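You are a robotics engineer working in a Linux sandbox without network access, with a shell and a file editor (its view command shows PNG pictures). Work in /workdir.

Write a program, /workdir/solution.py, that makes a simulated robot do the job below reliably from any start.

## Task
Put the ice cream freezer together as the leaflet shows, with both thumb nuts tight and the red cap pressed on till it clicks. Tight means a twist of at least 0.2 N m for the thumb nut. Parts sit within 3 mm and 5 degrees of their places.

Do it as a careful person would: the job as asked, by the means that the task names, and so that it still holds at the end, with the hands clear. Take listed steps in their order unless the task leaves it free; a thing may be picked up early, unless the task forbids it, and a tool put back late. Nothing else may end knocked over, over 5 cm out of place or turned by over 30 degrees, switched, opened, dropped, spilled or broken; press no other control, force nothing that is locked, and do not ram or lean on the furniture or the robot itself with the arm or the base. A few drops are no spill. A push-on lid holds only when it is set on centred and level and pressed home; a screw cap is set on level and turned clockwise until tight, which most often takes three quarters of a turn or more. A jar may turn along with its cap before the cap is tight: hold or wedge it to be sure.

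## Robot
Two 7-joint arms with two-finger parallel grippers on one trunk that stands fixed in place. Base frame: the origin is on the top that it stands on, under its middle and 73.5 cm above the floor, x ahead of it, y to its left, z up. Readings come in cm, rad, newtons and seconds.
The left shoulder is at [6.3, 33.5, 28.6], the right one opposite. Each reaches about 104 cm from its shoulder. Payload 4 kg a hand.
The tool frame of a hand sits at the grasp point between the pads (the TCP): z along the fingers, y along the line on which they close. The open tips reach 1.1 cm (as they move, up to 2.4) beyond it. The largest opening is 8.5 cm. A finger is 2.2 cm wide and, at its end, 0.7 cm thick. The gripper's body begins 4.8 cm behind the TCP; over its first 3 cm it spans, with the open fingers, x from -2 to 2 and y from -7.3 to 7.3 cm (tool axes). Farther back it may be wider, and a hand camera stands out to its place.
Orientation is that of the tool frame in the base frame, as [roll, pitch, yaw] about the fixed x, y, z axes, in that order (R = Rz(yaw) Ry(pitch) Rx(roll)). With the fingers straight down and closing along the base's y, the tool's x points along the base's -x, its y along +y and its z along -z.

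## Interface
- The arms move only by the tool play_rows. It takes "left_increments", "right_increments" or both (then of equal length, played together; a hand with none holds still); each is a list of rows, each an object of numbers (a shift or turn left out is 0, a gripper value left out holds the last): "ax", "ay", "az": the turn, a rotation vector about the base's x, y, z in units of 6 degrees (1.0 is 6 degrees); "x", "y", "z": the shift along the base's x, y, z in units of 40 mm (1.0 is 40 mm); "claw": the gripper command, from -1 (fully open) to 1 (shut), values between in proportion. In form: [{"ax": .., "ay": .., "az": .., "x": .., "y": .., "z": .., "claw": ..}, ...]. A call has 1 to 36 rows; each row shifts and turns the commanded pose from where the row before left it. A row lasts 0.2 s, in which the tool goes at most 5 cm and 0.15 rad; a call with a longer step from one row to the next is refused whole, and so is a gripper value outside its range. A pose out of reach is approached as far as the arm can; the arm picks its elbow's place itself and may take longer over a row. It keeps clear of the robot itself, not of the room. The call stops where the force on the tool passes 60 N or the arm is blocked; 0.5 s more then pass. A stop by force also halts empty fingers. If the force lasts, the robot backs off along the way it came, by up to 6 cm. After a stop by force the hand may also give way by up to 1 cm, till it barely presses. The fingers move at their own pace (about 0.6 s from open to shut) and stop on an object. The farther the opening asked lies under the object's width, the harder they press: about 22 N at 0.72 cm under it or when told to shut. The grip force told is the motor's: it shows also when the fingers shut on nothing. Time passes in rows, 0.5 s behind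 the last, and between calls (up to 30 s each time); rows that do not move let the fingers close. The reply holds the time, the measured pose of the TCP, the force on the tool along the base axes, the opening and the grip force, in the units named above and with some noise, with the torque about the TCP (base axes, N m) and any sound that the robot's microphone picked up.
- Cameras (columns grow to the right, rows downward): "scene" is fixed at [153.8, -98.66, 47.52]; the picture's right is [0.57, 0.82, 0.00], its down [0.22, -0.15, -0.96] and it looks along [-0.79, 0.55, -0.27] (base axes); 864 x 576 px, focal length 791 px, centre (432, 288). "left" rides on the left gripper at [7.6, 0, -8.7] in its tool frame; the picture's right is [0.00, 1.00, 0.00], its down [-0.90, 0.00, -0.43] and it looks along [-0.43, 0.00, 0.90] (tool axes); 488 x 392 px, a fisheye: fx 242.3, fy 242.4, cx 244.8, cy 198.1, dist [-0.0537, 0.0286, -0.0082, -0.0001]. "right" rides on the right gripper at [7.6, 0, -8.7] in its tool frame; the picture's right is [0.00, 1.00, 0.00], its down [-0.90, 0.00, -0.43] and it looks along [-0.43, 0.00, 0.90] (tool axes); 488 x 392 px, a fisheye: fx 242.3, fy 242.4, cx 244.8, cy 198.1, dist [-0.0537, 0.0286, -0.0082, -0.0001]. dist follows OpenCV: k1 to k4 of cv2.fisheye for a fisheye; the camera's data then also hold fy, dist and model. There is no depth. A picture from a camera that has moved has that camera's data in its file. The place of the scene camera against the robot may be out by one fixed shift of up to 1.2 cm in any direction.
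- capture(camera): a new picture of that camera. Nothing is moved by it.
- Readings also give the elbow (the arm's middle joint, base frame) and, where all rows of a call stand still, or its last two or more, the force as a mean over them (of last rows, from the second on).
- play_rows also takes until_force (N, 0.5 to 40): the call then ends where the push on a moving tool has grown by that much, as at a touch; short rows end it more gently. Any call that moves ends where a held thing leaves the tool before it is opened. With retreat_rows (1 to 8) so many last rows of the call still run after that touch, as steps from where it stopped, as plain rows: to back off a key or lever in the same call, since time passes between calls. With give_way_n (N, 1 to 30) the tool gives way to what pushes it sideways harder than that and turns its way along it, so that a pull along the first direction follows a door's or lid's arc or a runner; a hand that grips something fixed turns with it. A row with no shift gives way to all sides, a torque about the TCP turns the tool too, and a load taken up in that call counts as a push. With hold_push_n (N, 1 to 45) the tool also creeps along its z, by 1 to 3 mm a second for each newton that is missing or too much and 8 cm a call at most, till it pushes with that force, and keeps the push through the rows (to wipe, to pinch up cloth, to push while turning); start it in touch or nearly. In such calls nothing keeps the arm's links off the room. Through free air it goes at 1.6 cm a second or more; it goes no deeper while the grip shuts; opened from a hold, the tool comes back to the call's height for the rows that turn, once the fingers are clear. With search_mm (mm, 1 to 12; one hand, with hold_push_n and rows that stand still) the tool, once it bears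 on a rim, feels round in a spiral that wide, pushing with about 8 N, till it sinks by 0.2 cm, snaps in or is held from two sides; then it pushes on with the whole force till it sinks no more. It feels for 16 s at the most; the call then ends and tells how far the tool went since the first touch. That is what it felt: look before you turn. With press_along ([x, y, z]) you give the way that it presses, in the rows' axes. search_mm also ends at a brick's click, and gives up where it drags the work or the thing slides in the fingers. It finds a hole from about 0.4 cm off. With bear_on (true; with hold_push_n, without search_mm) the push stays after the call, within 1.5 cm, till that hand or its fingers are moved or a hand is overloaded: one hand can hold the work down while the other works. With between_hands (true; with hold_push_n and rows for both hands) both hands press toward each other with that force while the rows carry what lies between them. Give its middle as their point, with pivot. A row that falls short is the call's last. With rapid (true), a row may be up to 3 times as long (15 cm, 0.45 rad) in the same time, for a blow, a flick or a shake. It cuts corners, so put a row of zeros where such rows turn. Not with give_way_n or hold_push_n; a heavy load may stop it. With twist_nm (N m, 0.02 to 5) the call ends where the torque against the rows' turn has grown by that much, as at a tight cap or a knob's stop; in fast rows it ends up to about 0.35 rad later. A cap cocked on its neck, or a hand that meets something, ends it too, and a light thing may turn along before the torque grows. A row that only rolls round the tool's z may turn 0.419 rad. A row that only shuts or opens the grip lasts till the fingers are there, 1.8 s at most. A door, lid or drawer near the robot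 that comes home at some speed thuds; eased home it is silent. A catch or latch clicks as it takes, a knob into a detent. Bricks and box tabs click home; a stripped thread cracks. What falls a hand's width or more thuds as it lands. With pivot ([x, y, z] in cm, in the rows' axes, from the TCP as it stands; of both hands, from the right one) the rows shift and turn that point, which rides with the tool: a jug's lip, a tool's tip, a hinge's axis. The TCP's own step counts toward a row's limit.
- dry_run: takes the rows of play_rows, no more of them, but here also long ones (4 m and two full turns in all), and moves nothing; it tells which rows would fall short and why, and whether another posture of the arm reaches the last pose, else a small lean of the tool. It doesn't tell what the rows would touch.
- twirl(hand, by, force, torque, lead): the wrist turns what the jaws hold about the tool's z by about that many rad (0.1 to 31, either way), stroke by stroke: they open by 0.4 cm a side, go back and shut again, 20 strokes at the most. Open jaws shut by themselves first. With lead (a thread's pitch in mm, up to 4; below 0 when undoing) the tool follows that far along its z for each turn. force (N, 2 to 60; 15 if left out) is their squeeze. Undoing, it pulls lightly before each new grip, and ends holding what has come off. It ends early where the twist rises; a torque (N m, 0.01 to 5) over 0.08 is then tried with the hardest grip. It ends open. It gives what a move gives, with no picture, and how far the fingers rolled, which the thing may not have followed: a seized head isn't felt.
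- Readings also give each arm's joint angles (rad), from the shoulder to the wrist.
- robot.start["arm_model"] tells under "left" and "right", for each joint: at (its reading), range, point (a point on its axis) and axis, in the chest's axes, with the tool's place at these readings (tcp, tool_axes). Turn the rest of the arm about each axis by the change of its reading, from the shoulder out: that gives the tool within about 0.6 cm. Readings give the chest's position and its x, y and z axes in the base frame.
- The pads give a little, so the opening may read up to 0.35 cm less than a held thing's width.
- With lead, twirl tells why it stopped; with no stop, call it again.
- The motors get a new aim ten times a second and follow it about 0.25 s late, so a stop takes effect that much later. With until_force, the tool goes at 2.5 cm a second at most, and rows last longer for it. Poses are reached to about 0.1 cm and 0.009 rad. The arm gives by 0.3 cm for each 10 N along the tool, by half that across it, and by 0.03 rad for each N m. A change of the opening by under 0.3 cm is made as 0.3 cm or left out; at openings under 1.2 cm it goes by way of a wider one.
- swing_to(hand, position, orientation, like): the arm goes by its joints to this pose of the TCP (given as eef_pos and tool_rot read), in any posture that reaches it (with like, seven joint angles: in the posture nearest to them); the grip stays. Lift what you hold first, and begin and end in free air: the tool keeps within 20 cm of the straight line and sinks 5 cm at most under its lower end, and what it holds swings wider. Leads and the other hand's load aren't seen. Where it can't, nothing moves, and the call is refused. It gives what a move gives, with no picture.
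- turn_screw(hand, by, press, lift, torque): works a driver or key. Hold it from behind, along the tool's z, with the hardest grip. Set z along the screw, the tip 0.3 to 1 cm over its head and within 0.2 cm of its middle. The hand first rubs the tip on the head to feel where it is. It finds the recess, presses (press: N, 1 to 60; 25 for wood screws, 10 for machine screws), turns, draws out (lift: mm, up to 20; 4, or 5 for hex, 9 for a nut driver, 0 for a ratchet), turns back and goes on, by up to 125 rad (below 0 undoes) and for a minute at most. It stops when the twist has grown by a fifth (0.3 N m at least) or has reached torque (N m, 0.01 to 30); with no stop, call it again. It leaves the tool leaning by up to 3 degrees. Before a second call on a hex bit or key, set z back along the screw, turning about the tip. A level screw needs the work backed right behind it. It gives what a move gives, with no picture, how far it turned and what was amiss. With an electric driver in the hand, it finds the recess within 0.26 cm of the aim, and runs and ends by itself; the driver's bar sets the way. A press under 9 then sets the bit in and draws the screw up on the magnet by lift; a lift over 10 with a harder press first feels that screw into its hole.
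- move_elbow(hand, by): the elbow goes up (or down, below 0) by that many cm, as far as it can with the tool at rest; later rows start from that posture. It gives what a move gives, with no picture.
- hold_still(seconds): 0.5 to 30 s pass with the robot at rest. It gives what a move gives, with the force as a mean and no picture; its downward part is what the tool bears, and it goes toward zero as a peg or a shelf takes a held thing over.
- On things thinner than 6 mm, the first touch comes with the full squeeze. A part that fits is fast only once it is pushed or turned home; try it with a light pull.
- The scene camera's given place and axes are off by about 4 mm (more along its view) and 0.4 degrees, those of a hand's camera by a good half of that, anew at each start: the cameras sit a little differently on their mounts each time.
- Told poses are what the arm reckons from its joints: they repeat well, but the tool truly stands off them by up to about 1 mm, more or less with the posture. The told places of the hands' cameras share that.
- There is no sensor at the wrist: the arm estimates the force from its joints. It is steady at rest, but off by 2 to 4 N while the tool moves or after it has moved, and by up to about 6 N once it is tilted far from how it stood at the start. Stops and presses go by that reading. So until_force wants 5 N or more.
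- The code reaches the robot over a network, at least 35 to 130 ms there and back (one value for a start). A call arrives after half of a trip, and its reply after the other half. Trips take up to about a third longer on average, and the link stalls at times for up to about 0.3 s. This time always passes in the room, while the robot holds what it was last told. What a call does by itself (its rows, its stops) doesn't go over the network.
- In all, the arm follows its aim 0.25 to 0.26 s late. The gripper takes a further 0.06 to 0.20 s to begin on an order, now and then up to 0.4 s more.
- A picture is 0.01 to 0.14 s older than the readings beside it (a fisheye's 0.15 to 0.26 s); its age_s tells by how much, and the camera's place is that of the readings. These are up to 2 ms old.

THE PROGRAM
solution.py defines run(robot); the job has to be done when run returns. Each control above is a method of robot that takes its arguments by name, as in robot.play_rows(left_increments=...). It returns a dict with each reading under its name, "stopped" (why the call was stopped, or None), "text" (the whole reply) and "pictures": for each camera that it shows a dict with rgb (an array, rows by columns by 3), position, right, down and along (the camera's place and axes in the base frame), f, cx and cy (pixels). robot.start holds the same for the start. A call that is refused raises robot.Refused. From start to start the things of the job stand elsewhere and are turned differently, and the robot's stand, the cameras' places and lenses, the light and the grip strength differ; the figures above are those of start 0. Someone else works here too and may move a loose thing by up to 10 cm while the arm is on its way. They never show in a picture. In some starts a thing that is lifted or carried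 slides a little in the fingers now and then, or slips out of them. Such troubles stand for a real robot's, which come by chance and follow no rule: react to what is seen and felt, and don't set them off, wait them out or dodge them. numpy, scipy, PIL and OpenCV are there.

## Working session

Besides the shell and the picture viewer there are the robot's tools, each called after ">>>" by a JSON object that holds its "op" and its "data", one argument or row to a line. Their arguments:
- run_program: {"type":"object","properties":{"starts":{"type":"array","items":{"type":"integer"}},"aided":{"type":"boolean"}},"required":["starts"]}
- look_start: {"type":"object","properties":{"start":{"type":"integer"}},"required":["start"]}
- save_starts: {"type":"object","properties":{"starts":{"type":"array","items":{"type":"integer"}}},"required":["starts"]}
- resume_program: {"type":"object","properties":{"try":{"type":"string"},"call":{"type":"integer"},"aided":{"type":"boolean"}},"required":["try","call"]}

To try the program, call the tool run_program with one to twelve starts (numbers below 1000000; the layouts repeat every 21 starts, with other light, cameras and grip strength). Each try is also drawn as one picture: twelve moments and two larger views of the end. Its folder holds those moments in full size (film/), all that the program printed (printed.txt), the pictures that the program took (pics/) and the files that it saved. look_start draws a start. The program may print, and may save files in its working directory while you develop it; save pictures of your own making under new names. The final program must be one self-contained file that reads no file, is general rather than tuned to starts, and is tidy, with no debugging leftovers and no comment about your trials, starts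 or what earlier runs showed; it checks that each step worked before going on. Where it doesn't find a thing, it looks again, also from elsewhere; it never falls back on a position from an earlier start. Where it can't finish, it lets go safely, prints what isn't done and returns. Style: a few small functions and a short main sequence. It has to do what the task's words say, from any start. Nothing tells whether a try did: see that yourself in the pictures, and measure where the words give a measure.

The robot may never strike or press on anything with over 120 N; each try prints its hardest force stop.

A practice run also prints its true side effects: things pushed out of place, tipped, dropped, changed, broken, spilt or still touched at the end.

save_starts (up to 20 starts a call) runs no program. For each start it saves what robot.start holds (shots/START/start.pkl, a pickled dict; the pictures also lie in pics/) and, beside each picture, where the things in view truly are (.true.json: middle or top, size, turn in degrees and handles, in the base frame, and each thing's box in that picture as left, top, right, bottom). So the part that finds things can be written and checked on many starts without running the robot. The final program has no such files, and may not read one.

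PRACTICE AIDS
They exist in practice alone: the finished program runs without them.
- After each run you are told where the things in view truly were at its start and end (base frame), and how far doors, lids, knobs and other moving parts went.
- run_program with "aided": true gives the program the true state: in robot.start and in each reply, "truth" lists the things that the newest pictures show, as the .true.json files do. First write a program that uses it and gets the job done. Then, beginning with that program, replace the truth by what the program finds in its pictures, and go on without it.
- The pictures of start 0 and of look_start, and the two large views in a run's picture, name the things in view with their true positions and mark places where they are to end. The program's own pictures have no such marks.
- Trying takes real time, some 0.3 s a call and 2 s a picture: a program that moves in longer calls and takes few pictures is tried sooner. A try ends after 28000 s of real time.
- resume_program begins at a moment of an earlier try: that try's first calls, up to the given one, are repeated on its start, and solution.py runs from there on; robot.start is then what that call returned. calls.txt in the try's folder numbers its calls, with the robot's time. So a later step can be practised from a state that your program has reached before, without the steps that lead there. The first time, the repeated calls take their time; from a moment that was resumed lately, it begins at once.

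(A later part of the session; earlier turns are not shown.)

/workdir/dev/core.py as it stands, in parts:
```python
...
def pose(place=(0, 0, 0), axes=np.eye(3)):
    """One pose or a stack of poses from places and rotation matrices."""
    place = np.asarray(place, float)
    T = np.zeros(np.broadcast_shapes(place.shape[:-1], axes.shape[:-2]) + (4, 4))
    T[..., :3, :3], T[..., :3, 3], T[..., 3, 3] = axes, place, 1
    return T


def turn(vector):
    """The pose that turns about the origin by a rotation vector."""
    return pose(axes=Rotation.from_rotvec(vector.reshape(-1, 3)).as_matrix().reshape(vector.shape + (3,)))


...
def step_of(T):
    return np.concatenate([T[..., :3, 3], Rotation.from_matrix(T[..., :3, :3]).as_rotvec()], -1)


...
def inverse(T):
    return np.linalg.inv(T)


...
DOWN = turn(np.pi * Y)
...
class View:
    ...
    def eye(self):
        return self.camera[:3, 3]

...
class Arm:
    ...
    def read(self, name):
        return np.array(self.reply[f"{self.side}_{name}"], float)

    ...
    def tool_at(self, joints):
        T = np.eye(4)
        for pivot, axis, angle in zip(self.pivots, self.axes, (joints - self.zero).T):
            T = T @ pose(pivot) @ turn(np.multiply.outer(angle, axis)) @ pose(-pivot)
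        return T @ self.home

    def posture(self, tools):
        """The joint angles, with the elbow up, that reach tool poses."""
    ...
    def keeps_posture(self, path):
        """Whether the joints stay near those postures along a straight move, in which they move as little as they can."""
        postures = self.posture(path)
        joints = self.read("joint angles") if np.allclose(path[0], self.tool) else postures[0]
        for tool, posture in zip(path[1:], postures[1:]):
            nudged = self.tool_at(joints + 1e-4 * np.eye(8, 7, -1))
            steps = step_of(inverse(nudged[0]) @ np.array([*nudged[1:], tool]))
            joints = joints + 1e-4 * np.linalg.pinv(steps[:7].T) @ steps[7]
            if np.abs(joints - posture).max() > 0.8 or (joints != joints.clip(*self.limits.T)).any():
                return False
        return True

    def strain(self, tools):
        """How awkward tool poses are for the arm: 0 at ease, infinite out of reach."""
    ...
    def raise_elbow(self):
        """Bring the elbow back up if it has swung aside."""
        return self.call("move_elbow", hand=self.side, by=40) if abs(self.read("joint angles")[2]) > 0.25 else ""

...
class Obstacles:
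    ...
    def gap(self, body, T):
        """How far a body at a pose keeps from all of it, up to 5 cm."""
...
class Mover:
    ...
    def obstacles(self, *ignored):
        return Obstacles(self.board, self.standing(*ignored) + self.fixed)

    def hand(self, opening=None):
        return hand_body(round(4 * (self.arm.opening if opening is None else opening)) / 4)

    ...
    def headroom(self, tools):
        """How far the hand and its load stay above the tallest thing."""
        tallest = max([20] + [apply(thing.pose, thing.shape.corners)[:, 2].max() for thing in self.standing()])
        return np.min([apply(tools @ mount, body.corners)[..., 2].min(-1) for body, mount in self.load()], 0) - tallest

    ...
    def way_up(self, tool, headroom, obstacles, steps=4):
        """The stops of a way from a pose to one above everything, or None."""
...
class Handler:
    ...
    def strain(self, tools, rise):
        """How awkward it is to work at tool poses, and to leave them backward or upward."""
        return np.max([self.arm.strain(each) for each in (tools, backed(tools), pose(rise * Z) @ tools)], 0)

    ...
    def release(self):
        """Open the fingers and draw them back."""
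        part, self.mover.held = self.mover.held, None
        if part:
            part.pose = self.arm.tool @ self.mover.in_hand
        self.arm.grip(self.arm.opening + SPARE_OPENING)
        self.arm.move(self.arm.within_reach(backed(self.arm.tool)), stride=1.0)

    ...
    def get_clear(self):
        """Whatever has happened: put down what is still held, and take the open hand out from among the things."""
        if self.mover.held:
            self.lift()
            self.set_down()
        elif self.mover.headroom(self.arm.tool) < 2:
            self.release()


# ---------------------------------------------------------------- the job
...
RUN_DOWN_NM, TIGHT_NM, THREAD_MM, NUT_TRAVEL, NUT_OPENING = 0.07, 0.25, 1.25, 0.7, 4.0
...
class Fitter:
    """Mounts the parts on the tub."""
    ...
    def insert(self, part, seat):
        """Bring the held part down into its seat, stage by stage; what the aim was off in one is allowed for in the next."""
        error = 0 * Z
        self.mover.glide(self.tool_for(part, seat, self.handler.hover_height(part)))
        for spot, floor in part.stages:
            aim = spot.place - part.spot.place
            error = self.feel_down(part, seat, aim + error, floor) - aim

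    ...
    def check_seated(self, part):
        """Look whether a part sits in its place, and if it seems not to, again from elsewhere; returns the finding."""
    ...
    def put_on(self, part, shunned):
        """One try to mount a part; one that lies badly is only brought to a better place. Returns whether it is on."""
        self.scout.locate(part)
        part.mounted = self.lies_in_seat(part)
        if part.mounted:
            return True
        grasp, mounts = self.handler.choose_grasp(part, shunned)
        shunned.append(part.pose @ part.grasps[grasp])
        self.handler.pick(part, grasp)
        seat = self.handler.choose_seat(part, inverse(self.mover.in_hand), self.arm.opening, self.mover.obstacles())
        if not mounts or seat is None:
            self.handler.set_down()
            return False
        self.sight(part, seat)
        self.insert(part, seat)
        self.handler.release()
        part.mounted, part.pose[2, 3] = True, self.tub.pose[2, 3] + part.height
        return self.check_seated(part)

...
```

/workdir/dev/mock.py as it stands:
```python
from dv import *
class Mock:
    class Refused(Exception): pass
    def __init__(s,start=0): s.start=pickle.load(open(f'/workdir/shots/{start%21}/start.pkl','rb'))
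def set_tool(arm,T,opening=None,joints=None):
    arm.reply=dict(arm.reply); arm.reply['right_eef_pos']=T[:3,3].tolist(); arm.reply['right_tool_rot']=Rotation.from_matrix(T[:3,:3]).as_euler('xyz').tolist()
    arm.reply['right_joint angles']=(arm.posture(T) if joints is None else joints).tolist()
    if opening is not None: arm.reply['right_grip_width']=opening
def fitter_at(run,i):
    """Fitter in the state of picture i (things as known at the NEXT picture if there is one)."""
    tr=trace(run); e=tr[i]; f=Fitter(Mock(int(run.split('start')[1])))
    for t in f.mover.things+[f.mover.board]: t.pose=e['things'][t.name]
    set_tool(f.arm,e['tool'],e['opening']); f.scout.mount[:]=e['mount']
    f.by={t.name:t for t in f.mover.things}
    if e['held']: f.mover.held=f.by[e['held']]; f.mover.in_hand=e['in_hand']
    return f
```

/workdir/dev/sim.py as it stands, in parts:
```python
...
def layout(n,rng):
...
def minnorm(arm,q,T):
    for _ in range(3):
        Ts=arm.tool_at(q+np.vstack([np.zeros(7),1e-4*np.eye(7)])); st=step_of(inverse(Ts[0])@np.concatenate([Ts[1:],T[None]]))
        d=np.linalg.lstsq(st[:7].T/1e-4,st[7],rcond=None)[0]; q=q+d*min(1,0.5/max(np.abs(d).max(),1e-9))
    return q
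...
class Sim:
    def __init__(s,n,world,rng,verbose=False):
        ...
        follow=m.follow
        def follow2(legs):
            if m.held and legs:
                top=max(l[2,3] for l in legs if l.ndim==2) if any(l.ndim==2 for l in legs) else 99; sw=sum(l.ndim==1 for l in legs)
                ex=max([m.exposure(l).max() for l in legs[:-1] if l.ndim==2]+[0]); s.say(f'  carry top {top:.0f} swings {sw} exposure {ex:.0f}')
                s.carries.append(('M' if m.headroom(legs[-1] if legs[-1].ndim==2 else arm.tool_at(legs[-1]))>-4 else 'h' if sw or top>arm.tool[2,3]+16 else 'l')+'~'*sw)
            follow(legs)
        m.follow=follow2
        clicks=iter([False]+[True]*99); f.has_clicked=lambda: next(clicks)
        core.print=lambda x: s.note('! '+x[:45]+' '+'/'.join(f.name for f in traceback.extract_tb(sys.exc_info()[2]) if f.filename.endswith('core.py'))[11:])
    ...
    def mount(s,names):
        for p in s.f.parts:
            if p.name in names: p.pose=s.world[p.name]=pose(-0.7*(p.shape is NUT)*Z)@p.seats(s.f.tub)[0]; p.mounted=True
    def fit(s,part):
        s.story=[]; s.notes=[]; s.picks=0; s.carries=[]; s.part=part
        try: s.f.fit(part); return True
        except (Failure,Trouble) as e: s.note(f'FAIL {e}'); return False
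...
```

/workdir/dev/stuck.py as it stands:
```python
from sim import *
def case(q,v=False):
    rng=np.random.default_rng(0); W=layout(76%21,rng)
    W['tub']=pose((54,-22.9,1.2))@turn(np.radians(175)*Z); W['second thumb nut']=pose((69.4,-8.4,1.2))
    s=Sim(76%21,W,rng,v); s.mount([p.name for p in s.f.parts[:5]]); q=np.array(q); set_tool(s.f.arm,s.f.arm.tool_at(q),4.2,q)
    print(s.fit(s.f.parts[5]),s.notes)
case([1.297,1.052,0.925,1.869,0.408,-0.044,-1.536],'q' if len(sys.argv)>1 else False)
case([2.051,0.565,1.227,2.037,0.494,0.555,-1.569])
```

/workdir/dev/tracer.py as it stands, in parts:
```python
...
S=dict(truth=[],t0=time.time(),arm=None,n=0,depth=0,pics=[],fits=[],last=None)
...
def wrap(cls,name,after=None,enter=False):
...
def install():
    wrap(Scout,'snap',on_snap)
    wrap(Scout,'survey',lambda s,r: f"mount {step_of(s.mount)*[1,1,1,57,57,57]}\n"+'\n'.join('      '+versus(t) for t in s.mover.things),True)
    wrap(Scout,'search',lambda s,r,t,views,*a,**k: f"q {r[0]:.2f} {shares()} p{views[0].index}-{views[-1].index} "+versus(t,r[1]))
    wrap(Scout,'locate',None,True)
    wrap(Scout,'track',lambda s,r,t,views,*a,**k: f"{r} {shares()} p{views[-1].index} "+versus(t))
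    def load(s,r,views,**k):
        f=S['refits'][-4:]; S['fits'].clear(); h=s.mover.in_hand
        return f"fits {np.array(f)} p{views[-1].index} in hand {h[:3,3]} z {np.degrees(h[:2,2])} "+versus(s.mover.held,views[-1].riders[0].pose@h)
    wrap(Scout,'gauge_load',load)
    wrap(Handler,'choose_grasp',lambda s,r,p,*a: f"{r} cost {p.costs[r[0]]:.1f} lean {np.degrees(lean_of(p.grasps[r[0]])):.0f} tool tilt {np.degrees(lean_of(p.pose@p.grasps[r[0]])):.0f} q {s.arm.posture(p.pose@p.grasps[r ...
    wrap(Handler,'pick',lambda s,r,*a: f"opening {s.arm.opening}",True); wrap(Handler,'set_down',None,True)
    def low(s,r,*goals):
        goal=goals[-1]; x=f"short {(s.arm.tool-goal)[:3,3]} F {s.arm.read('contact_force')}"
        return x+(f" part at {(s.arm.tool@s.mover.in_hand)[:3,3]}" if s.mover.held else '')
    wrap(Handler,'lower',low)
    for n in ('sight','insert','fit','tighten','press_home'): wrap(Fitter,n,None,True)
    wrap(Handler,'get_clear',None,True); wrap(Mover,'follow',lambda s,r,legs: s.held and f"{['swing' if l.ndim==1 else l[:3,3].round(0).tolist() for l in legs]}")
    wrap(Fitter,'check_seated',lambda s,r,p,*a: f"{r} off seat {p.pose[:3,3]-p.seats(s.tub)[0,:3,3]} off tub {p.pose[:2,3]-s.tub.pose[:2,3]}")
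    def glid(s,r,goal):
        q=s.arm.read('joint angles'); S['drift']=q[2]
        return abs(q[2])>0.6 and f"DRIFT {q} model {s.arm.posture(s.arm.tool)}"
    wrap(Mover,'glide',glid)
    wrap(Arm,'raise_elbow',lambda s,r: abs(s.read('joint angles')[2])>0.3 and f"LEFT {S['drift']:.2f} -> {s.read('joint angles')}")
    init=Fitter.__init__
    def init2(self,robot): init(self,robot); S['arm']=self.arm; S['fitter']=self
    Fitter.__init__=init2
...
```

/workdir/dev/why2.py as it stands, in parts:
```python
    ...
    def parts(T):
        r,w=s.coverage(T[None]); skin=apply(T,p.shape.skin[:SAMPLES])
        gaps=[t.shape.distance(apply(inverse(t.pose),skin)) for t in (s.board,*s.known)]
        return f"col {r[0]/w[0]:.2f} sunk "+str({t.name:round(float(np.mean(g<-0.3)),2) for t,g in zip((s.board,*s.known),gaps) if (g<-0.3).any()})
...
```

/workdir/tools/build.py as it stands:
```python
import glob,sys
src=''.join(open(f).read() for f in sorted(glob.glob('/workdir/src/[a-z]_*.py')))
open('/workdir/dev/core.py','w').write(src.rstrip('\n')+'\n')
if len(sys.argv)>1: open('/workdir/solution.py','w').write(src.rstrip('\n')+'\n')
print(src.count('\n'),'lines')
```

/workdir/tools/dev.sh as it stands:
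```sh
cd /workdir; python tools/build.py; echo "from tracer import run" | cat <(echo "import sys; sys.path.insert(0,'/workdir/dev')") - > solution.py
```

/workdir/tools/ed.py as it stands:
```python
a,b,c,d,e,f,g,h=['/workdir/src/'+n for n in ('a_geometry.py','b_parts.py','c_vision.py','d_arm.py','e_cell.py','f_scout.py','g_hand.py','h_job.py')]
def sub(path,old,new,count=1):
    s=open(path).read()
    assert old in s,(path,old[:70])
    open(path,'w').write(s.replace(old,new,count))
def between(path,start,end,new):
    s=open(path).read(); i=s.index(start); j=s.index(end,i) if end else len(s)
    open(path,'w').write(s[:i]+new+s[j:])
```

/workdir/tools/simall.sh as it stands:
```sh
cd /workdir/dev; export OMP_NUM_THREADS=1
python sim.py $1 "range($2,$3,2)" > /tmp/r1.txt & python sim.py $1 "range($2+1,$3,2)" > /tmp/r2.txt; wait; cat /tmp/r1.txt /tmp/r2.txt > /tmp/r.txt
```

```bash
cd /workdir; python - <<'E'
import sys; sys.path.insert(0,'tools')
from ed import *
sub(d,"""        joints = self.read("joint angles") if np.allclose(path[0], self.tool) else postures[0]
""","""        joints = self.read("joint angles") if np.allclose(path[0], self.tool) else postures[0]
        leeway = max(0.8, np.abs(joints - postures[0]).max() + 0.3)
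""")
sub(d,"np.abs(joints - posture).max() > 0.8 or","np.abs(joints - posture).max() > leeway or")
sub(g,"""        elif self.mover.headroom(self.arm.tool) < 2:
            self.release()
""","""        elif self.mover.headroom(self.arm.tool) < 2:
            self.release()
        self.arm.raise_elbow()
""")
sub(h,"""        self.handler.release()
        return self.check_seated(nut) and tight and""","""        self.handler.release()
        nut.pose[2, 3] = self.tub.pose[2, 3] + nut.height - NUT_TRAVEL / 2  # halfway, so that the look favours neither end
        return self.check_seated(nut) and tight and""")
E
python tools/build.py; sed -i "s/        clicks=iter/        f.wring=lambda nut: 0.3\n        clicks=iter/" dev/sim.py; cd dev; time python stuck.py
```

```text
1512 lines
True ['drift locate/examine/close_ups/views_of/face']
True ['drift locate/examine/close_ups/views_of/face']
real	0m3.076s
user	0m3.124s
sys	0m0.072s
```

```bash
cd /workdir/dev; cat > drift.py <<'E'
from sim import *
def case(seed,v=False):
    rng=np.random.default_rng(seed); n=seed%21; W=layout(n,rng); s=Sim(n,W,rng,v); k=rng.integers(4,8); p=s.f.parts[k]; s.mount([q.name for q in s.f.parts[:k]]); arm=s.f.arm; m=s.f.mover
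    if p.pose is None: return
    ob=m.obstacles()
    for _ in range(3000):
        a=rng.uniform(0,7); T=pose((rng.uniform(20,85),rng.uniform(-36,-6),rng.uniform(5,12)))@turn(rng.uniform(0.3,1.1)*np.array([np.cos(a),np.sin(a),0]))@turn(rng.uniform(0,7)*Z)@DOWN
        if not np.isfinite(arm.strain(T)) or abs(arm.posture(T)[5])>0.7 or ob.gap(m.hand(4.2),T)<1.5 or not m.way_up(T,3,ob): continue
        q=arm.posture(T); sg=rng.choice((1,-1)); want=rng.uniform(0.6,1.3); last=None
        for _ in range(200):
            Ts=arm.tool_at(q+np.vstack([np.zeros(7),1e-4*np.eye(7)])); nv=np.linalg.svd(step_of(inverse(Ts[0])@Ts[1:]).T)[2][-1]
            nv*=np.sign(nv@last) if last is not None else sg; last=nv
            q=minnorm(arm,q+0.05*nv,T)
            if np.abs(q-arm.posture(T)).max()>want*1.5 or abs(q[2])>want: break
        if (np.abs(q)<arm.limits[:,1]-0.05).all() and (q>arm.limits[:,0]+0.05).all(): break
    else: return
    set_tool(arm,T,4.2,q); t0=time.time(); dev=(q-arm.posture(T)).round(1)
    ok=s.fit(p); print('ok  ' if ok else 'FAIL',seed,p.name[:6],q.round(1),dev,[x[:50] for x in s.notes if not x.startswith('drift')],f'{time.time()-t0:.0f}s',flush=True)
for i in eval(sys.argv[1]): case(i,sys.argv[2] if len(sys.argv)>2 else False)
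E
export OMP_NUM_THREADS=1; (timeout 500 python drift.py "range(0,120,2)" > /tmp/d1.txt &  timeout 500 python drift.py "range(1,120,2)" > /tmp/d2.txt; wait); cat /tmp/d1.txt /tmp/d2.txt | cut -c1-4 | sort | uniq -c; cat /tmp/d1.txt /tmp/d2.txt | grep -v "\[\] " | cut -c1-260 | head -30
```

```text
    120 ok  
ok   28 crank [-0.2  1.1 -0.7  1.3  0.7  0.2 -0.9] [-0.3  0.1 -0.7 -0.   1.8 -0.1 -1.4] ['HAND HITS -0.2 at [ 0. -0. 11.] insert/feel_down/l'] 1s
ok   62 crank [ 0.4  0.7  0.7  2.2  1.1 -0.6  1. ] [ 0.5  0.1  0.7  0.   0.7 -0.3 -0.8] ['HAND HITS -0.2 at [-0.  0. 11.] insert/feel_down/l'] 1s
ok   70 crank [ 0.5  0.8  0.6  1.7 -1.   0.5  2.3] [ 0.4  0.1  0.6  0.  -1.   0.2  0.8] ['HAND HITS -0.2 at [ 0. -0. 11.] insert/feel_down/l'] 1s
ok   91 crank [ 0.4  0.9  0.8  1.6 -1.2  0.9  2.1] [ 0.5  0.1  0.8  0.  -0.8  0.4  0.6] ['HAND HITS -0.2 at [ 0. -0. 11.] insert/feel_down/l'] 1s
```

```bash
cd /workdir; bash tools/simall.sh whole 0 21; grep -c . /tmp/r.txt; grep -E "FAIL|!|Trace" /tmp/r.txt | cut -c1-250; python - <<'E'
import sys; sys.path.insert(0,'tools')
from ed import *
sub('/workdir/dev/tracer.py',"    init=Fitter.__init__","""    wrap(Fitter,'stroke',lambda s,r: S.setdefault('tw',[]).append(r))
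    def wrung(s,r,nut):
        t=S.pop('tw'); S['fits'].clear(); return ' '.join(f'{100*x:.0f}' for x in t)
    wrap(Fitter,'wring',wrung)
    init=Fitter.__init__""")
E
bash tools/dev.sh; df -h /workdir | tail -1
```

```text
21
2 can:M das:llh~h~lM['! dasher: there is no free way for the arm; try set_down/follow/some_way'] lid:llM bri:hllM fir:llh~lM sec:lM cra:lM red:lM elbows 31 22s
1512 lines
/dev/vda        252G  8.0G   74G  10% /
```

>>> {"op": "run_program", "data": {
  "starts": [76,68,66,78,79,80,81,82,83,84,85,86],
  "aided": true
}}

```text
start 76: the program ran to its end; ended at 1762 s after 736 calls; force stops 0; side effects: none; picture: runs/057_start76/film.png
truly, at the start (base frame, cm): pine freezer tub middle [54.5, -23.7, 10.0], turned 177.0 degrees; cream can middle [36.1, -24.7, 7.3], turned -93.0 degrees; dasher middle [29.9, -7.7, 10.3], turned -63.0 degrees; can lid middle [22.9, -34.1, 2.4], turned -83.0 degrees; top bridge middle [75.5, -15.6, 2.3], turned -66.0 degrees; freezer crank middle [85.7, -32.8, 4.1], turned 88.0 degrees; thumb nut middle [71.9, -36.9, 2.0], turned 178.0 degrees; thumb nut middle [49.6, -36.9, 2.0], turned -160.0 degrees; crank cap middle [38.5, -10.1, 2.1], turned 153.0 degrees; blue pastry board middle [52.6, -20.6, 0.6], turned 0.0 degrees; leaflet middle [70.7, 14.1, 13.3], turned 20.0 degrees; mill crank middle [43.0, 45.9, 39.7], turned to 0.0 degrees (shut 0.0, open 360.0)
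truly, at the end (base frame, cm): pine freezer tub middle [54.0, -23.9, 10.0], turned 168.0 degrees; cream can middle [54.0, -23.9, 8.7], turned -130.0 degrees; dasher middle [54.0, -23.9, 12.1], turned 169.0 degrees; can lid middle [54.0, -24.0, 15.2], turned 63.0 degrees; top bridge middle [53.9, -23.9, 17.5], turned -12.0 degrees; freezer crank middle [50.9, -23.3, 21.3], turned 168.0 degrees; thumb nut middle [44.3, -21.8, 18.1], turned 160.0 degrees; thumb nut middle [63.7, -26.0, 18.1], turned 128.0 degrees; crank cap middle [54.0, -23.9, 21.2], turned 127.0 degrees; mill crank middle [43.0, 45.9, 39.7], turned to 0.0 degrees (shut 0.0, open 360.0); blue pastry board middle [52.6, -20.6, 0.6], turned 0.0 degrees; hand coffee mill middle [43.0, 52.0, 26.5], turned -90.0 degrees; grounds drawer middle [40.7, 52.0, 19.8], slid to -0.0 (shut 0.0, open 8.0)
truly, parts that move: mill crank turns from 0 (shut) to 360 (open) degrees: 0 at the start, 0 to 0 on the way, 0 at the end; grounds drawer slides from 0 (shut) to 80 (open) mm: -0 at the start, -0 to -0 on the way, -0 at the end
can: it slipped out of the fingers; trying again
red cap: the fingers did not close on it as they should; trying again
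The freezer is put together.

start 68: the program ran to its end; ended at 2084 s after 1198 calls; force stops 0; side effects: none; picture: runs/057_start68/film.png
truly, at the start (base frame, cm): pine freezer tub middle [64.0, -11.6, 10.0], turned 5.0 degrees; cream can middle [38.9, -20.6, 7.3], turned 154.0 degrees; dasher middle [26.8, -8.1, 10.3], turned 150.0 degrees; can lid middle [16.4, -23.5, 2.4], turned 180.0 degrees; top bridge middle [73.3, -25.3, 2.3], turned -2.0 degrees; freezer crank middle [81.7, -36.3, 4.1], turned -91.0 degrees; thumb nut middle [62.5, -39.5, 1.3], turned -111.0 degrees; thumb nut middle [56.9, -33.5, 2.0], turned 165.0 degrees; crank cap middle [41.9, -29.1, 2.1], turned -20.0 degrees; leaflet middle [66.5, 15.5, 13.3], turned -16.0 degrees; blue pastry board middle [49.6, -21.0, 0.6], turned -2.0 degrees; mill crank middle [43.0, 45.9, 39.7], turned to 0.0 degrees (shut 0.0, open 360.0)
truly, at the end (base frame, cm): pine freezer tub middle [80.6, -18.4, 10.0], turned 0.0 degrees; cream can middle [80.6, -18.4, 8.7], turned 80.0 degrees; dasher middle [80.5, -18.4, 12.1], turned -173.0 degrees; can lid middle [80.5, -18.4, 15.2], turned -101.0 degrees; top bridge middle [80.5, -18.4, 17.5], turned 0.0 degrees; freezer crank middle [81.7, -36.3, 4.1], turned -91.0 degrees; thumb nut middle [62.5, -39.5, 1.3], turned -111.0 degrees; thumb nut middle [90.5, -18.4, 18.1], turned 101.0 degrees; crank cap middle [41.9, -29.1, 2.1], turned -20.0 degrees; mill crank middle [43.0, 45.9, 39.7], turned to 0.0 degrees (shut 0.0, open 360.0); blue pastry board middle [49.6, -21.0, 0.6], turned -2.0 degrees; hand coffee mill middle [43.0, 52.0, 26.5], turned -90.0 degrees
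truly, parts that move: mill crank turns from 0 (shut) to 360 (open) degrees: 0 at the start, 0 to 0 on the way, 0 at the end; grounds drawer slides from 0 (shut) to 80 (open) mm: -0 at the start, -0 to -0 on the way, -0 at the end
 tool got; trying again
first thumb nut: the arm was stopped: stopped in row 7 (right hand): the force on the tool changed by as much as was asked; the commanded pose now lies on the row's line, as far along as the tool got; trying again
first thumb nut: the arm was stopped: stopped in row 5 (right hand): the force on the tool changed by as much as was asked; the commanded pose now lies on the row's line, as far along as the tool got; trying again
first thumb nut: the arm was stopped: stopped in row 6 (right hand): the force on the tool changed by as much as was asked; the commanded pose now lies on the row's line, as far along as the tool got; trying again
first thumb nut: the arm was stopped: stopped in row 5 (right hand): the force on the tool changed by as much as was asked; the commanded pose now lies on the row's line, as far along as the tool got; trying again
first thumb nut: the arm was stopped: stopped in row 5 (right hand): the force on the tool changed by as much as was asked; the commanded pose now lies on the row's line, as far along as the tool got; trying again
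first thumb nut: the arm was stopped: stopped in row 5 (right hand): the force on the tool changed by as much as was asked; the commanded pose now lies on the row's line, as far along as the tool got; trying again
first thumb nut: the arm was stopped: stopped in row 5 (right hand): the force on the tool changed by as much as was asked; the commanded pose now lies on the row's line, as far along as the tool got; trying again
first thumb nut: the arm was stopped: stopped in row 5 (right hand): the force on the tool changed by as much as was asked; the commanded pose now lies on the row's line, as far along as the tool got; trying again
first thumb nut: the arm was stopped: stopped in row 5 (right hand): the force on the tool changed by as much as was asked; the commanded pose now lies on the row's line, as far along as the tool got; trying again
first thumb nut: the arm was stopped: stopped in row 5 (right hand): the force on the tool changed by as much as was asked; the commanded pose now lies on the row's line, as far along as the tool got; trying again
first thumb nut: the arm was stopped: stopped in row 5 (right hand): the force on the tool changed by as much as was asked; the commanded pose now lies on the row's line, as far along as the tool got; trying again
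Stopped, as all tries with the first thumb nut went wrong. Not fitted: first thumb nut, second thumb nut, crank, red cap.

start 66: the program ran to its end; ended at 2035 s after 848 calls; force stops 0; side effects: none; picture: runs/057_start66/film.png
truly, at the start (base frame, cm): pine freezer tub middle [48.6, -24.1, 10.0], turned 83.0 degrees; cream can middle [32.2, -10.1, 7.3], turned -3.0 degrees; dasher middle [1.5, -22.3, 2.0], turned -93.0 degrees; can lid middle [22.0, -31.3, 2.4], turned 0.0 degrees; top bridge middle [74.8, -18.5, 2.3], turned -143.0 degrees; freezer crank middle [64.9, -34.3, 4.1], turned -132.0 degrees; thumb nut middle [81.5, -38.6, 1.1], turned -46.0 degrees; thumb nut middle [90.3, -33.1, 0.8], turned -143.0 degrees; crank cap middle [32.6, -27.4, 2.1], turned -179.0 degrees; blue pastry board middle [51.0, -21.0, 0.6], turned 0.0 degrees; leaflet middle [78.0, 14.4, 13.3], turned -8.0 degrees
truly, at the end (base frame, cm): pine freezer tub middle [48.7, -23.8, 10.0], turned 74.0 degrees; cream can middle [48.7, -23.8, 8.7], turned -46.0 degrees; can lid middle [48.7, -23.8, 15.2], turned -7.0 degrees; top bridge middle [48.7, -23.8, 17.5], turned -107.0 degrees; freezer crank middle [47.9, -26.8, 21.3], turned -106.0 degrees; thumb nut middle [51.5, -14.3, 18.1], turned 81.0 degrees; thumb nut middle [45.9, -33.3, 18.1], turned 121.0 degrees; crank cap middle [48.8, -23.7, 21.2], turned 113.0 degrees; mill crank middle [43.0, 45.9, 39.7], turned to 0.0 degrees (shut 0.0, open 360.0); blue pastry board middle [51.0, -21.0, 0.6], turned 0.0 degrees; hand coffee mill middle [43.0, 52.0, 26.5], turned -90.0 degrees
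truly, parts that move: mill crank turns from 0 (shut) to 360 (open) degrees: 0 at the start, 0 to 0 on the way, 0 at the end; grounds drawer slides from 0 (shut) to 80 (open) mm: -0 at the start, -0 to -0 on the way, -0 at the end
The freezer is put together.

start 78: the program ran to its end; ended at 2275 s after 1164 calls; force stops 0; side effects: none; picture: runs/057_start78/film.png
truly, at the start (base frame, cm): pine freezer tub middle [54.7, -16.1, 10.0], turned 1.0 degrees; cream can middle [36.4, -16.9, 7.3], turned 73.0 degrees; dasher middle [19.2, -14.2, 10.3], turned 105.0 degrees; can lid middle [28.6, -32.6, 2.4], turned -164.0 degrees; top bridge middle [77.2, -16.3, 2.3], turned 67.0 degrees; freezer crank middle [94.9, -28.1, 2.9], turned 145.0 degrees; thumb nut middle [59.7, -34.5, 2.0], turned -24.0 degrees; thumb nut middle [72.2, -33.5, 2.0], turned -123.0 degrees; crank cap middle [52.5, -27.3, 2.1], turned -162.0 degrees; leaflet middle [70.6, 15.4, 13.3], turned -12.0 degrees; blue pastry board middle [54.8, -20.1, 0.6], turned 1.0 degrees; green cutting board middle [51.0, -11.5, -14.5], turned 0.0 degrees
truly, at the end (base frame, cm): pine freezer tub middle [54.7, -15.9, 10.0], turned -6.0 degrees; cream can middle [54.6, -16.0, 8.7], turned 44.0 degrees; dasher middle [54.8, -16.1, 12.1], turned -6.0 degrees; can lid middle [54.7, -16.0, 15.2], turned 144.0 degrees; top bridge middle [54.7, -16.0, 17.5], turned -6.0 degrees; freezer crank middle [51.5, -15.7, 21.3], turned 174.0 degrees; thumb nut middle [64.5, -17.0, 18.1], turned -58.0 degrees; thumb nut middle [44.8, -14.9, 18.1], turned -137.0 degrees; crank cap middle [54.7, -16.1, 21.2], turned -146.0 degrees; mill crank middle [43.0, 45.9, 39.7], turned to 0.0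 degrees (shut 0.0, open 360.0); blue pastry board middle [54.8, -20.1, 0.6], turned 1.0 degrees; hand coffee mill middle [43.0, 52.0, 26.5], turned -90.0 degrees; grounds drawer middle [40.7, 52.0, 19.8], slid to -0.0 (shut 0.0, open 8.0)
truly, parts that move: mill crank turns from 0 (shut) to 360 (open) degrees: 0 at the start, 0 to 0 on the way, 0 at the end; grounds drawer slides from 0 (shut) to 80 (open) mm: -0 at the start, -0 to -0 on the way, -0 at the end
lid: it slipped out of the fingers; trying again
crank: it slipped out of the fingers; trying again
The freezer is put together.

start 79: the program ran to its end; ended at 1865 s after 753 calls; force stops 0; side effects: none; picture: runs/057_start79/film.png
truly, at the start (base frame, cm): pine freezer tub middle [57.3, -16.2, 10.0], turned -3.0 degrees; cream can middle [38.1, -18.7, 7.3], turned -3.0 degrees; dasher middle [24.6, -13.8, 10.3], turned -159.0 degrees; can lid middle [25.2, -30.2, 2.4], turned -136.0 degrees; top bridge middle [87.1, -26.0, 2.3], turned -169.0 degrees; freezer crank middle [84.8, -35.7, 4.1], turned 56.0 degrees; thumb nut middle [42.8, -33.2, 2.0], turned -56.0 degrees; thumb nut middle [58.4, -32.4, 2.0], turned 153.0 degrees; crank cap middle [39.2, -12.0, 2.1], turned -91.0 degrees; leaflet middle [68.4, 14.9, 13.3], turned -2.0 degrees; blue pastry board middle [57.1, -20.2, 0.6], turned -3.0 degrees
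truly, at the end (base frame, cm): pine freezer tub middle [57.2, -16.2, 10.0], turned -11.0 degrees; cream can middle [57.3, -16.2, 8.7], turned -46.0 degrees; dasher middle [57.3, -16.3, 12.1], turned 170.0 degrees; can lid middle [57.3, -16.3, 15.2], turned 170.0 degrees; top bridge middle [57.2, -16.3, 17.5], turned -11.0 degrees; freezer crank middle [54.1, -15.7, 21.3], turned 170.0 degrees; thumb nut middle [47.4, -14.4, 18.1], turned -62.0 degrees; thumb nut middle [66.9, -18.1, 18.1], turned 119.0 degrees; crank cap middle [57.3, -16.3, 21.2], turned -139.0 degrees; mill crank middle [43.0, 45.9, 39.7], turned to 0.0 degrees (shut 0.0, open 360.0); blue pastry board middle [57.1, -20.2, 0.6], turned -3.0 degrees; hand coffee mill middle [43.0, 52.0, 26.5], turned -90.0 degrees
truly, parts that move: mill crank turns from 0 (shut) to 360 (open) degrees: 0 at the start, 0 to 0 on the way, 0 at the end; grounds drawer slides from 0 (shut) to 80 (open) mm: -0 at the start, -0 to -0 on the way, -0 at the end
bridge: the fingers did not close on it as they should; trying again
bridge: the fingers did not close on it as they should; trying again
The freezer is put together.

start 80: the program ran to its end; ended at 2780 s after 1123 calls; force stops 0; side effects: none; picture: runs/057_start80/film.png
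truly, at the start (base frame, cm): pine freezer tub middle [52.4, -17.0, 10.0], turned -2.0 degrees; cream can middle [33.9, -20.9, 7.3], turned -157.0 degrees; dasher middle [21.3, -14.5, 10.3], turned -115.0 degrees; can lid middle [19.0, -30.6, 2.4], turned -144.0 degrees; top bridge middle [77.6, -20.5, 2.3], turned 148.0 degrees; freezer crank middle [91.5, -33.9, 1.8], turned -61.0 degrees; thumb nut middle [73.2, -39.2, 1.0], turned -141.0 degrees; thumb nut middle [62.2, -38.7, 1.3], turned -55.0 degrees; crank cap middle [42.9, -31.1, 2.1], turned -134.0 degrees; leaflet middle [71.7, 15.4, 13.3], turned 4.0 degrees; blue pastry board middle [52.3, -21.0, 0.6], turned -2.0 degrees; mill crank middle [43.0, 45.9, 39.7], turned to 0.0 degrees (shut 0.0, open 360.0)
truly, at the end (base frame, cm): pine freezer tub middle [52.0, -16.7, 10.0], turned -9.0 degrees; cream can middle [52.1, -16.6, 8.7], turned 170.0 degrees; dasher middle [52.1, -16.6, 12.1], turned 170.0 degrees; can lid middle [52.1, -16.6, 15.2], turned -131.0 degrees; top bridge middle [52.1, -16.7, 17.5], turned 171.0 degrees; freezer crank middle [55.4, -17.1, 21.3], turned -10.0 degrees; thumb nut middle [42.2, -15.1, 18.1], turned -72.0 degrees; thumb nut middle [61.8, -18.3, 18.1], turned -32.0 degrees; crank cap middle [52.2, -16.5, 21.3], turned -111.0 degrees; mill crank middle [43.0, 45.9, 39.7], turned to 0.0 degrees (shut 0.0, open 360.0); blue pastry board middle [52.3, -21.0, 0.6], turned -2.0 degrees; hand coffee mill middle [43.0, 52.0, 26.5], turned -90.0 degrees; grounds drawer middle [40.7, 52.0, 19.8], slid to -0.0 (shut 0.0, open 8.0); leaflet middle [71.7, 15.4, 13.3], turned 4.0 degrees
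truly, parts that move: mill crank turns from 0 (shut) to 360 (open) degrees: 0 at the start, 0 to 0 on the way, 0 at the end; grounds drawer slides from 0 (shut) to 80 (open) mm: -0 at the start, -0 to -0 on the way, -0 at the end
lid: the fingers did not close on it as they should; trying again
first thumb nut: it slipped out of the fingers; trying again
first thumb nut: it slipped out of the fingers; trying again
first thumb nut: it slipped out of the fingers; trying again
crank: it slipped out of the fingers; trying again
The freezer is put together.

start 81: the program ran to its end; ended at 1609 s after 687 calls; force stops 0; side effects: none; picture: runs/057_start81/film.png
truly, at the start (base frame, cm): pine freezer tub middle [51.7, -16.2, 10.0], turned 0.0 degrees; cream can middle [32.7, -19.8, 7.3], turned 0.0 degrees; dasher middle [19.5, -14.0, 10.3], turned -51.0 degrees; can lid middle [22.8, -30.7, 2.4], turned 0.0 degrees; top bridge middle [75.6, -23.5, 2.3], turned 0.0 degrees; freezer crank middle [91.0, -30.5, 3.5], turned 5.0 degrees; thumb nut middle [84.4, -19.0, 2.0], turned 97.0 degrees; thumb nut middle [59.0, -33.1, 2.0], turned -113.0 degrees; crank cap middle [42.6, -28.9, 2.1], turned -107.0 degrees; leaflet middle [75.2, 9.6, 13.3], turned 2.0 degrees; blue pastry board middle [51.7, -20.2, 0.6], turned 0.0 degrees
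truly, at the end (base frame, cm): pine freezer tub middle [51.4, -16.0, 10.0], turned -10.0 degrees; cream can middle [51.5, -16.0, 8.7], turned -35.0 degrees; dasher middle [51.6, -16.0, 12.1], turned -10.0 degrees; can lid middle [51.6, -16.0, 15.2], turned 58.0 degrees; top bridge middle [51.5, -16.0, 17.5], turned -10.0 degrees; freezer crank middle [54.8, -16.5, 21.3], turned -10.0 degrees; thumb nut middle [41.6, -14.2, 18.1], turned 110.0 degrees; thumb nut middle [61.1, -17.7, 18.1], turned -132.0 degrees; crank cap middle [51.6, -15.9, 21.2], turned -100.0 degrees; mill crank middle [43.0, 45.9, 39.7], turned to 0.0 degrees (shut 0.0, open 360.0); blue pastry board middle [51.7, -20.2, 0.6], turned 0.0 degrees; hand coffee mill middle [43.0, 52.0, 26.5], turned -90.0 degrees; leaflet middle [75.2, 9.6, 13.3], turned 2.0 degrees
truly, parts that move: mill crank turns from 0 (shut) to 360 (open) degrees: 0 at the start, 0 to 0 on the way, 0 at the end; grounds drawer slides from 0 (shut) to 80 (open) mm: -0 at the start, -0 to -0 on the way, -0 at the end
The freezer is put together.

start 82: the program ran to its end; ended at 1844 s after 762 calls; force stops 0; side effects: none; picture: runs/057_start82/film.png
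truly, at the start (base frame, cm): pine freezer tub middle [45.2, -15.8, 10.0], turned -93.0 degrees; cream can middle [30.4, -19.9, 7.3], turned -1.0 degrees; dasher middle [-1.7, -17.1, 2.0], turned -115.0 degrees; can lid middle [20.5, -32.9, 2.4], turned 42.0 degrees; top bridge middle [78.9, -22.8, 2.3], turned 156.0 degrees; freezer crank middle [90.4, -33.7, 2.9], turned -66.0 degrees; thumb nut middle [55.9, -35.9, 2.0], turned 158.0 degrees; thumb nut middle [66.8, -36.2, 2.0], turned -25.0 degrees; crank cap middle [33.7, -10.5, 2.1], turned 129.0 degrees; blue pastry board middle [49.4, -20.8, 0.6], turned -1.0 degrees
truly, at the end (base frame, cm): pine freezer tub middle [44.9, -15.5, 10.0], turned -102.0 degrees; cream can middle [44.9, -15.4, 8.7], turned -35.0 degrees; dasher middle [44.9, -15.4, 12.1], turned -101.0 degrees; can lid middle [44.9, -15.4, 15.2], turned -7.0 degrees; top bridge middle [44.8, -15.4, 17.5], turned -102.0 degrees; freezer crank middle [45.6, -12.2, 21.3], turned 78.0 degrees; thumb nut middle [46.9, -5.8, 18.1], turned 165.0 degrees; thumb nut middle [42.9, -25.2, 18.1], turned -32.0 degrees; crank cap middle [44.9, -15.4, 21.2], turned 123.0 degrees; mill crank middle [43.0, 45.9, 39.7], turned to 0.0 degrees (shut 0.0, open 360.0); hand coffee mill middle [43.0, 52.0, 26.5], turned -90.0 degrees; blue pastry board middle [49.4, -20.8, 0.6], turned -1.0 degrees; grounds drawer middle [40.7, 52.0, 19.8], slid to -0.0 (shut 0.0, open 8.0)
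truly, parts that move: mill crank turns from 0 (shut) to 360 (open) degrees: 0 at the start, 0 to 0 on the way, 0 at the end; grounds drawer slides from 0 (shut) to 80 (open) mm: -0 at the start, -0 to -0 on the way, -0 at the end
lid: the fingers did not close on it as they should; trying again
The freezer is put together.

start 83: the program ran to its end; ended at 1827 s after 831 calls; force stops 0; side effects: none; picture: runs/057_start83/film.png
truly, at the start (base frame, cm): pine freezer tub middle [51.7, -16.0, 10.0], turned -1.0 degrees; cream can middle [31.8, -13.5, 7.3], turned -78.0 degrees; dasher middle [3.6, -24.8, 2.0], turned 122.0 degrees; can lid middle [18.8, -30.3, 2.4], turned 65.0 degrees; top bridge middle [77.8, -21.9, 2.3], turned -2.0 degrees; freezer crank middle [82.4, -31.1, 4.1], turned -28.0 degrees; thumb nut middle [61.8, -32.7, 2.0], turned 11.0 degrees; thumb nut middle [70.5, -38.7, 0.8], turned 88.0 degrees; crank cap middle [52.8, -30.0, 2.1], turned 119.0 degrees; blue pastry board middle [51.6, -20.0, 0.6], turned -1.0 degrees; leaflet middle [73.9, 12.0, 13.3], turned 4.0 degrees
truly, at the end (base frame, cm): pine freezer tub middle [51.3, -16.0, 10.0], turned -10.0 degrees; cream can middle [51.3, -16.1, 8.7], turned -154.0 degrees; dasher middle [51.3, -16.1, 12.1], turned -9.0 degrees; can lid middle [51.3, -16.1, 15.2], turned 149.0 degrees; top bridge middle [51.3, -16.1, 17.5], turned -10.0 degrees; freezer crank middle [54.5, -16.7, 21.3], turned -9.0 degrees; thumb nut middle [41.5, -14.3, 18.1], turned 12.0 degrees; thumb nut middle [61.0, -17.7, 18.1], turned 45.0 degrees; crank cap middle [51.3, -16.1, 21.2], turned 154.0 degrees; mill crank middle [43.0, 45.9, 39.7], turned to 0.0 degrees (shut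 0.0, open 360.0); blue pastry board middle [51.6, -20.0, 0.6], turned -1.0 degrees; hand coffee mill middle [43.0, 52.0, 26.5], turned -90.0 degrees; grounds drawer middle [40.8, 52.0, 19.8], slid to -0.0 (shut 0.0, open 8.0); leaflet middle [73.9, 12.0, 13.3], turned 4.0 degrees
truly, parts that move: mill crank turns from 0 (shut) to 360 (open) degrees: 0 at the start, 0 to 0 on the way, 0 at the end; grounds drawer slides from 0 (shut) to 80 (open) mm: -0 at the start, -0 to -0 on the way, -0 at the end
The freezer is put together.

start 84: the program ran to its end; ended at 2154 s after 934 calls; force stops 0; side effects: none; picture: runs/057_start84/film.png
truly, at the start (base frame, cm): pine freezer tub middle [51.0, -17.0, 10.0], turned 0.0 degrees; cream can middle [31.0, -12.5, 7.3], turned 179.0 degrees; dasher middle [19.3, -13.5, 10.3], turned 28.0 degrees; can lid middle [19.0, -30.6, 2.4], turned -67.0 degrees; top bridge middle [75.2, -21.8, 2.3], turned -21.0 degrees; freezer crank middle [89.8, -37.0, 1.6], turned 66.0 degrees; thumb nut middle [37.9, -37.4, 2.0], turned -167.0 degrees; thumb nut middle [79.1, -37.0, 2.0], turned -47.0 degrees; crank cap middle [33.2, -28.8, 2.1], turned -40.0 degrees; blue pastry board middle [51.0, -21.0, 0.6], turned 0.0 degrees; leaflet middle [64.3, 14.0, 13.3], turned -12.0 degrees
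truly, at the end (base frame, cm): pine freezer tub middle [50.6, -16.8, 10.0], turned -9.0 degrees; cream can middle [50.7, -16.8, 8.7], turned 141.0 degrees; dasher middle [50.7, -16.9, 12.1], turned -8.0 degrees; can lid middle [50.8, -16.8, 15.2], turned -24.0 degrees; top bridge middle [50.7, -16.9, 17.5], turned -10.0 degrees; freezer crank middle [53.9, -17.4, 21.3], turned -9.0 degrees; thumb nut middle [60.4, -18.4, 18.1], turned -150.0 degrees; thumb nut middle [40.9, -15.2, 18.1], turned -16.0 degrees; crank cap middle [50.7, -16.9, 21.2], turned 30.0 degrees; mill crank middle [43.0, 45.9, 39.7], turned to 0.0 degrees (shut 0.0, open 360.0); blue pastry board middle [51.0, -21.0, 0.6], turned 0.0 degrees; hand coffee mill middle [43.0, 52.0, 26.5], turned -90.0 degrees
truly, parts that move: mill crank turns from 0 (shut) to 360 (open) degrees: 0 at the start, 0 to 0 on the way, 0 at the end; grounds drawer slides from 0 (shut) to 80 (open) mm: -0 at the start, -0 to -0 on the way, -0 at the end
bridge: the fingers did not close on it as they should; trying again
second thumb nut: it slipped out of the fingers; trying again
crank: it slipped out of the fingers; trying again
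The freezer is put together.

start 85: the program ran to its end; ended at 387 s after 127 calls; force stops 0; side effects: none; picture: runs/057_start85/film.png
truly, at the start (base frame, cm): pine freezer tub middle [48.1, -16.5, 10.0], turned 0.0 degrees; cream can middle [29.5, -10.2, 7.3], turned 97.0 degrees; dasher middle [-3.3, -15.8, 2.0], turned 100.0 degrees; can lid middle [19.2, -31.0, 2.4], turned 0.0 degrees; top bridge middle [71.9, -23.8, 2.3], turned 0.0 degrees; freezer crank middle [71.5, -31.8, 4.1], turned -54.0 degrees; thumb nut middle [44.0, -33.0, 2.0], turned 119.0 degrees; thumb nut middle [50.6, -34.7, 2.0], turned 66.0 degrees; crank cap middle [57.4, -28.8, 2.1], turned 67.0 degrees; leaflet middle [69.3, 13.1, 13.3], turned -4.0 degrees; blue pastry board middle [48.1, -20.5, 0.6], turned 0.0 degrees
truly, at the end (base frame, cm): pine freezer tub middle [48.1, -16.5, 10.0], turned 0.0 degrees; cream can middle [48.2, -16.4, 8.7], turned 46.0 degrees; dasher middle [-3.3, -15.8, 2.0], turned 100.0 degrees; can lid middle [19.2, -31.0, 2.4], turned 0.0 degrees; top bridge middle [71.9, -23.8, 2.3], turned 0.0 degrees; freezer crank middle [71.5, -31.8, 4.1], turned -54.0 degrees; thumb nut middle [44.0, -33.0, 2.0], turned 119.0 degrees; thumb nut middle [50.6, -34.7, 2.0], turned 66.0 degrees; crank cap middle [57.4, -28.8, 2.1], turned 67.0 degrees; mill crank middle [33.0, 45.9, 39.7], turned to 0.0 degrees (shut 0.0, open 360.0); hand coffee mill middle [33.0, 52.0, 26.5], turned -90.0 degrees; grounds drawer middle [30.7, 52.0, 19.8], slid to -0.0 (shut 0.0, open 8.0); mortar middle [61.0, 49.0, 20.3], turned 90.0 degrees
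truly, parts that move: mill crank turns from 0 (shut) to 360 (open) degrees: 0 at the start, 0 to 0 on the way, 0 at the end; grounds drawer slides from 0 (shut) to 80 (open) mm: -0 at the start, -0 to -0 on the way, -0 at the end
dasher: there is no free way for the arm; trying again
dasher: there is no free way for the arm; trying again
dasher: there is no free way for the arm; trying again
dasher: there is no free way for the arm; trying again
dasher: there is no free way for the arm; trying again
dasher: there is no free way for the arm; trying again
dasher: there is no free way for the arm; trying again
dasher: there is no free way for the arm; trying again
dasher: there is no free way for the arm; trying again
dasher: there is no free way for the arm; trying again
dasher: there is no free way for the arm; trying again
dasher: there is no free way for the arm; trying again
dasher: there is no free way for the arm; trying again
dasher: there is no free way for the arm; trying again
dasher: there is no free way for the arm; trying again
dasher: there is no free way for the arm; trying again
dasher: there is no free way for the arm; trying again
dasher: there is no free way for the arm; trying again
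dasher: there is no free way for the arm; trying again
dasher: there is no free way for the arm; trying again
Stopped, as all tries with the dasher went wrong. Not fitted: dasher, lid, bridge, first thumb nut, second thumb nut, crank, red cap.

start 86: the program ran to its end; ended at 2215 s after 954 calls; force stops 0; side effects: none; picture: runs/057_start86/film.png
truly, at the start (base frame, cm): pine freezer tub middle [50.0, -15.7, 10.0], turned 0.0 degrees; cream can middle [30.3, -15.9, 7.3], turned -87.0 degrees; dasher middle [0.2, -13.7, 2.0], turned 98.0 degrees; can lid middle [54.1, -34.3, 2.4], turned -43.0 degrees; top bridge middle [73.8, -23.2, 2.3], turned 0.0 degrees; freezer crank middle [73.0, -14.1, 4.1], turned -81.0 degrees; thumb nut middle [87.2, -27.6, 1.0], turned -2.0 degrees; thumb nut middle [39.0, -35.6, 2.0], turned -13.0 degrees; crank cap middle [34.8, -30.0, 2.1], turned 54.0 degrees; blue pastry board middle [50.0, -19.7, 0.6], turned 0.0 degrees
truly, at the end (base frame, cm): pine freezer tub middle [49.5, -15.5, 10.0], turned -11.0 degrees; cream can middle [49.6, -15.6, 8.7], turned -78.0 degrees; dasher middle [49.6, -15.7, 12.1], turned -11.0 degrees; can lid middle [49.5, -15.7, 15.2], turned -116.0 degrees; top bridge middle [49.5, -15.6, 17.5], turned 169.0 degrees; freezer crank middle [46.4, -15.1, 21.3], turned 169.0 degrees; thumb nut middle [59.2, -17.5, 18.1], turned -107.0 degrees; thumb nut middle [39.8, -13.6, 18.1], turned -24.0 degrees; crank cap middle [49.6, -15.7, 21.2], turned 115.0 degrees; mill crank middle [43.0, 45.9, 39.7], turned to 0.0 degrees (shut 0.0, open 360.0); blue pastry board middle [50.0, -19.7, 0.6], turned 0.0 degrees; hand coffee mill middle [43.0, 52.0, 26.5], turned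 -90.0 degrees; grounds drawer middle [40.7, 52.0, 19.8], slid to -0.0 (shut 0.0, open 8.0)
truly, parts that move: mill crank turns from 0 (shut) to 360 (open) degrees: 0 at the start, 0 to 0 on the way, 0 at the end; grounds drawer slides from 0 (shut) to 80 (open) mm: -0 at the start, -0 to -0 on the way, -0 at the end
can: it slipped out of the fingers; trying again
bridge: it slipped out of the fingers; trying again
bridge: it slipped out of the fingers; trying again
bridge: it slipped out of the fingers; trying again
second thumb nut: it slipped out of the fingers; trying again
The freezer is put together.
```

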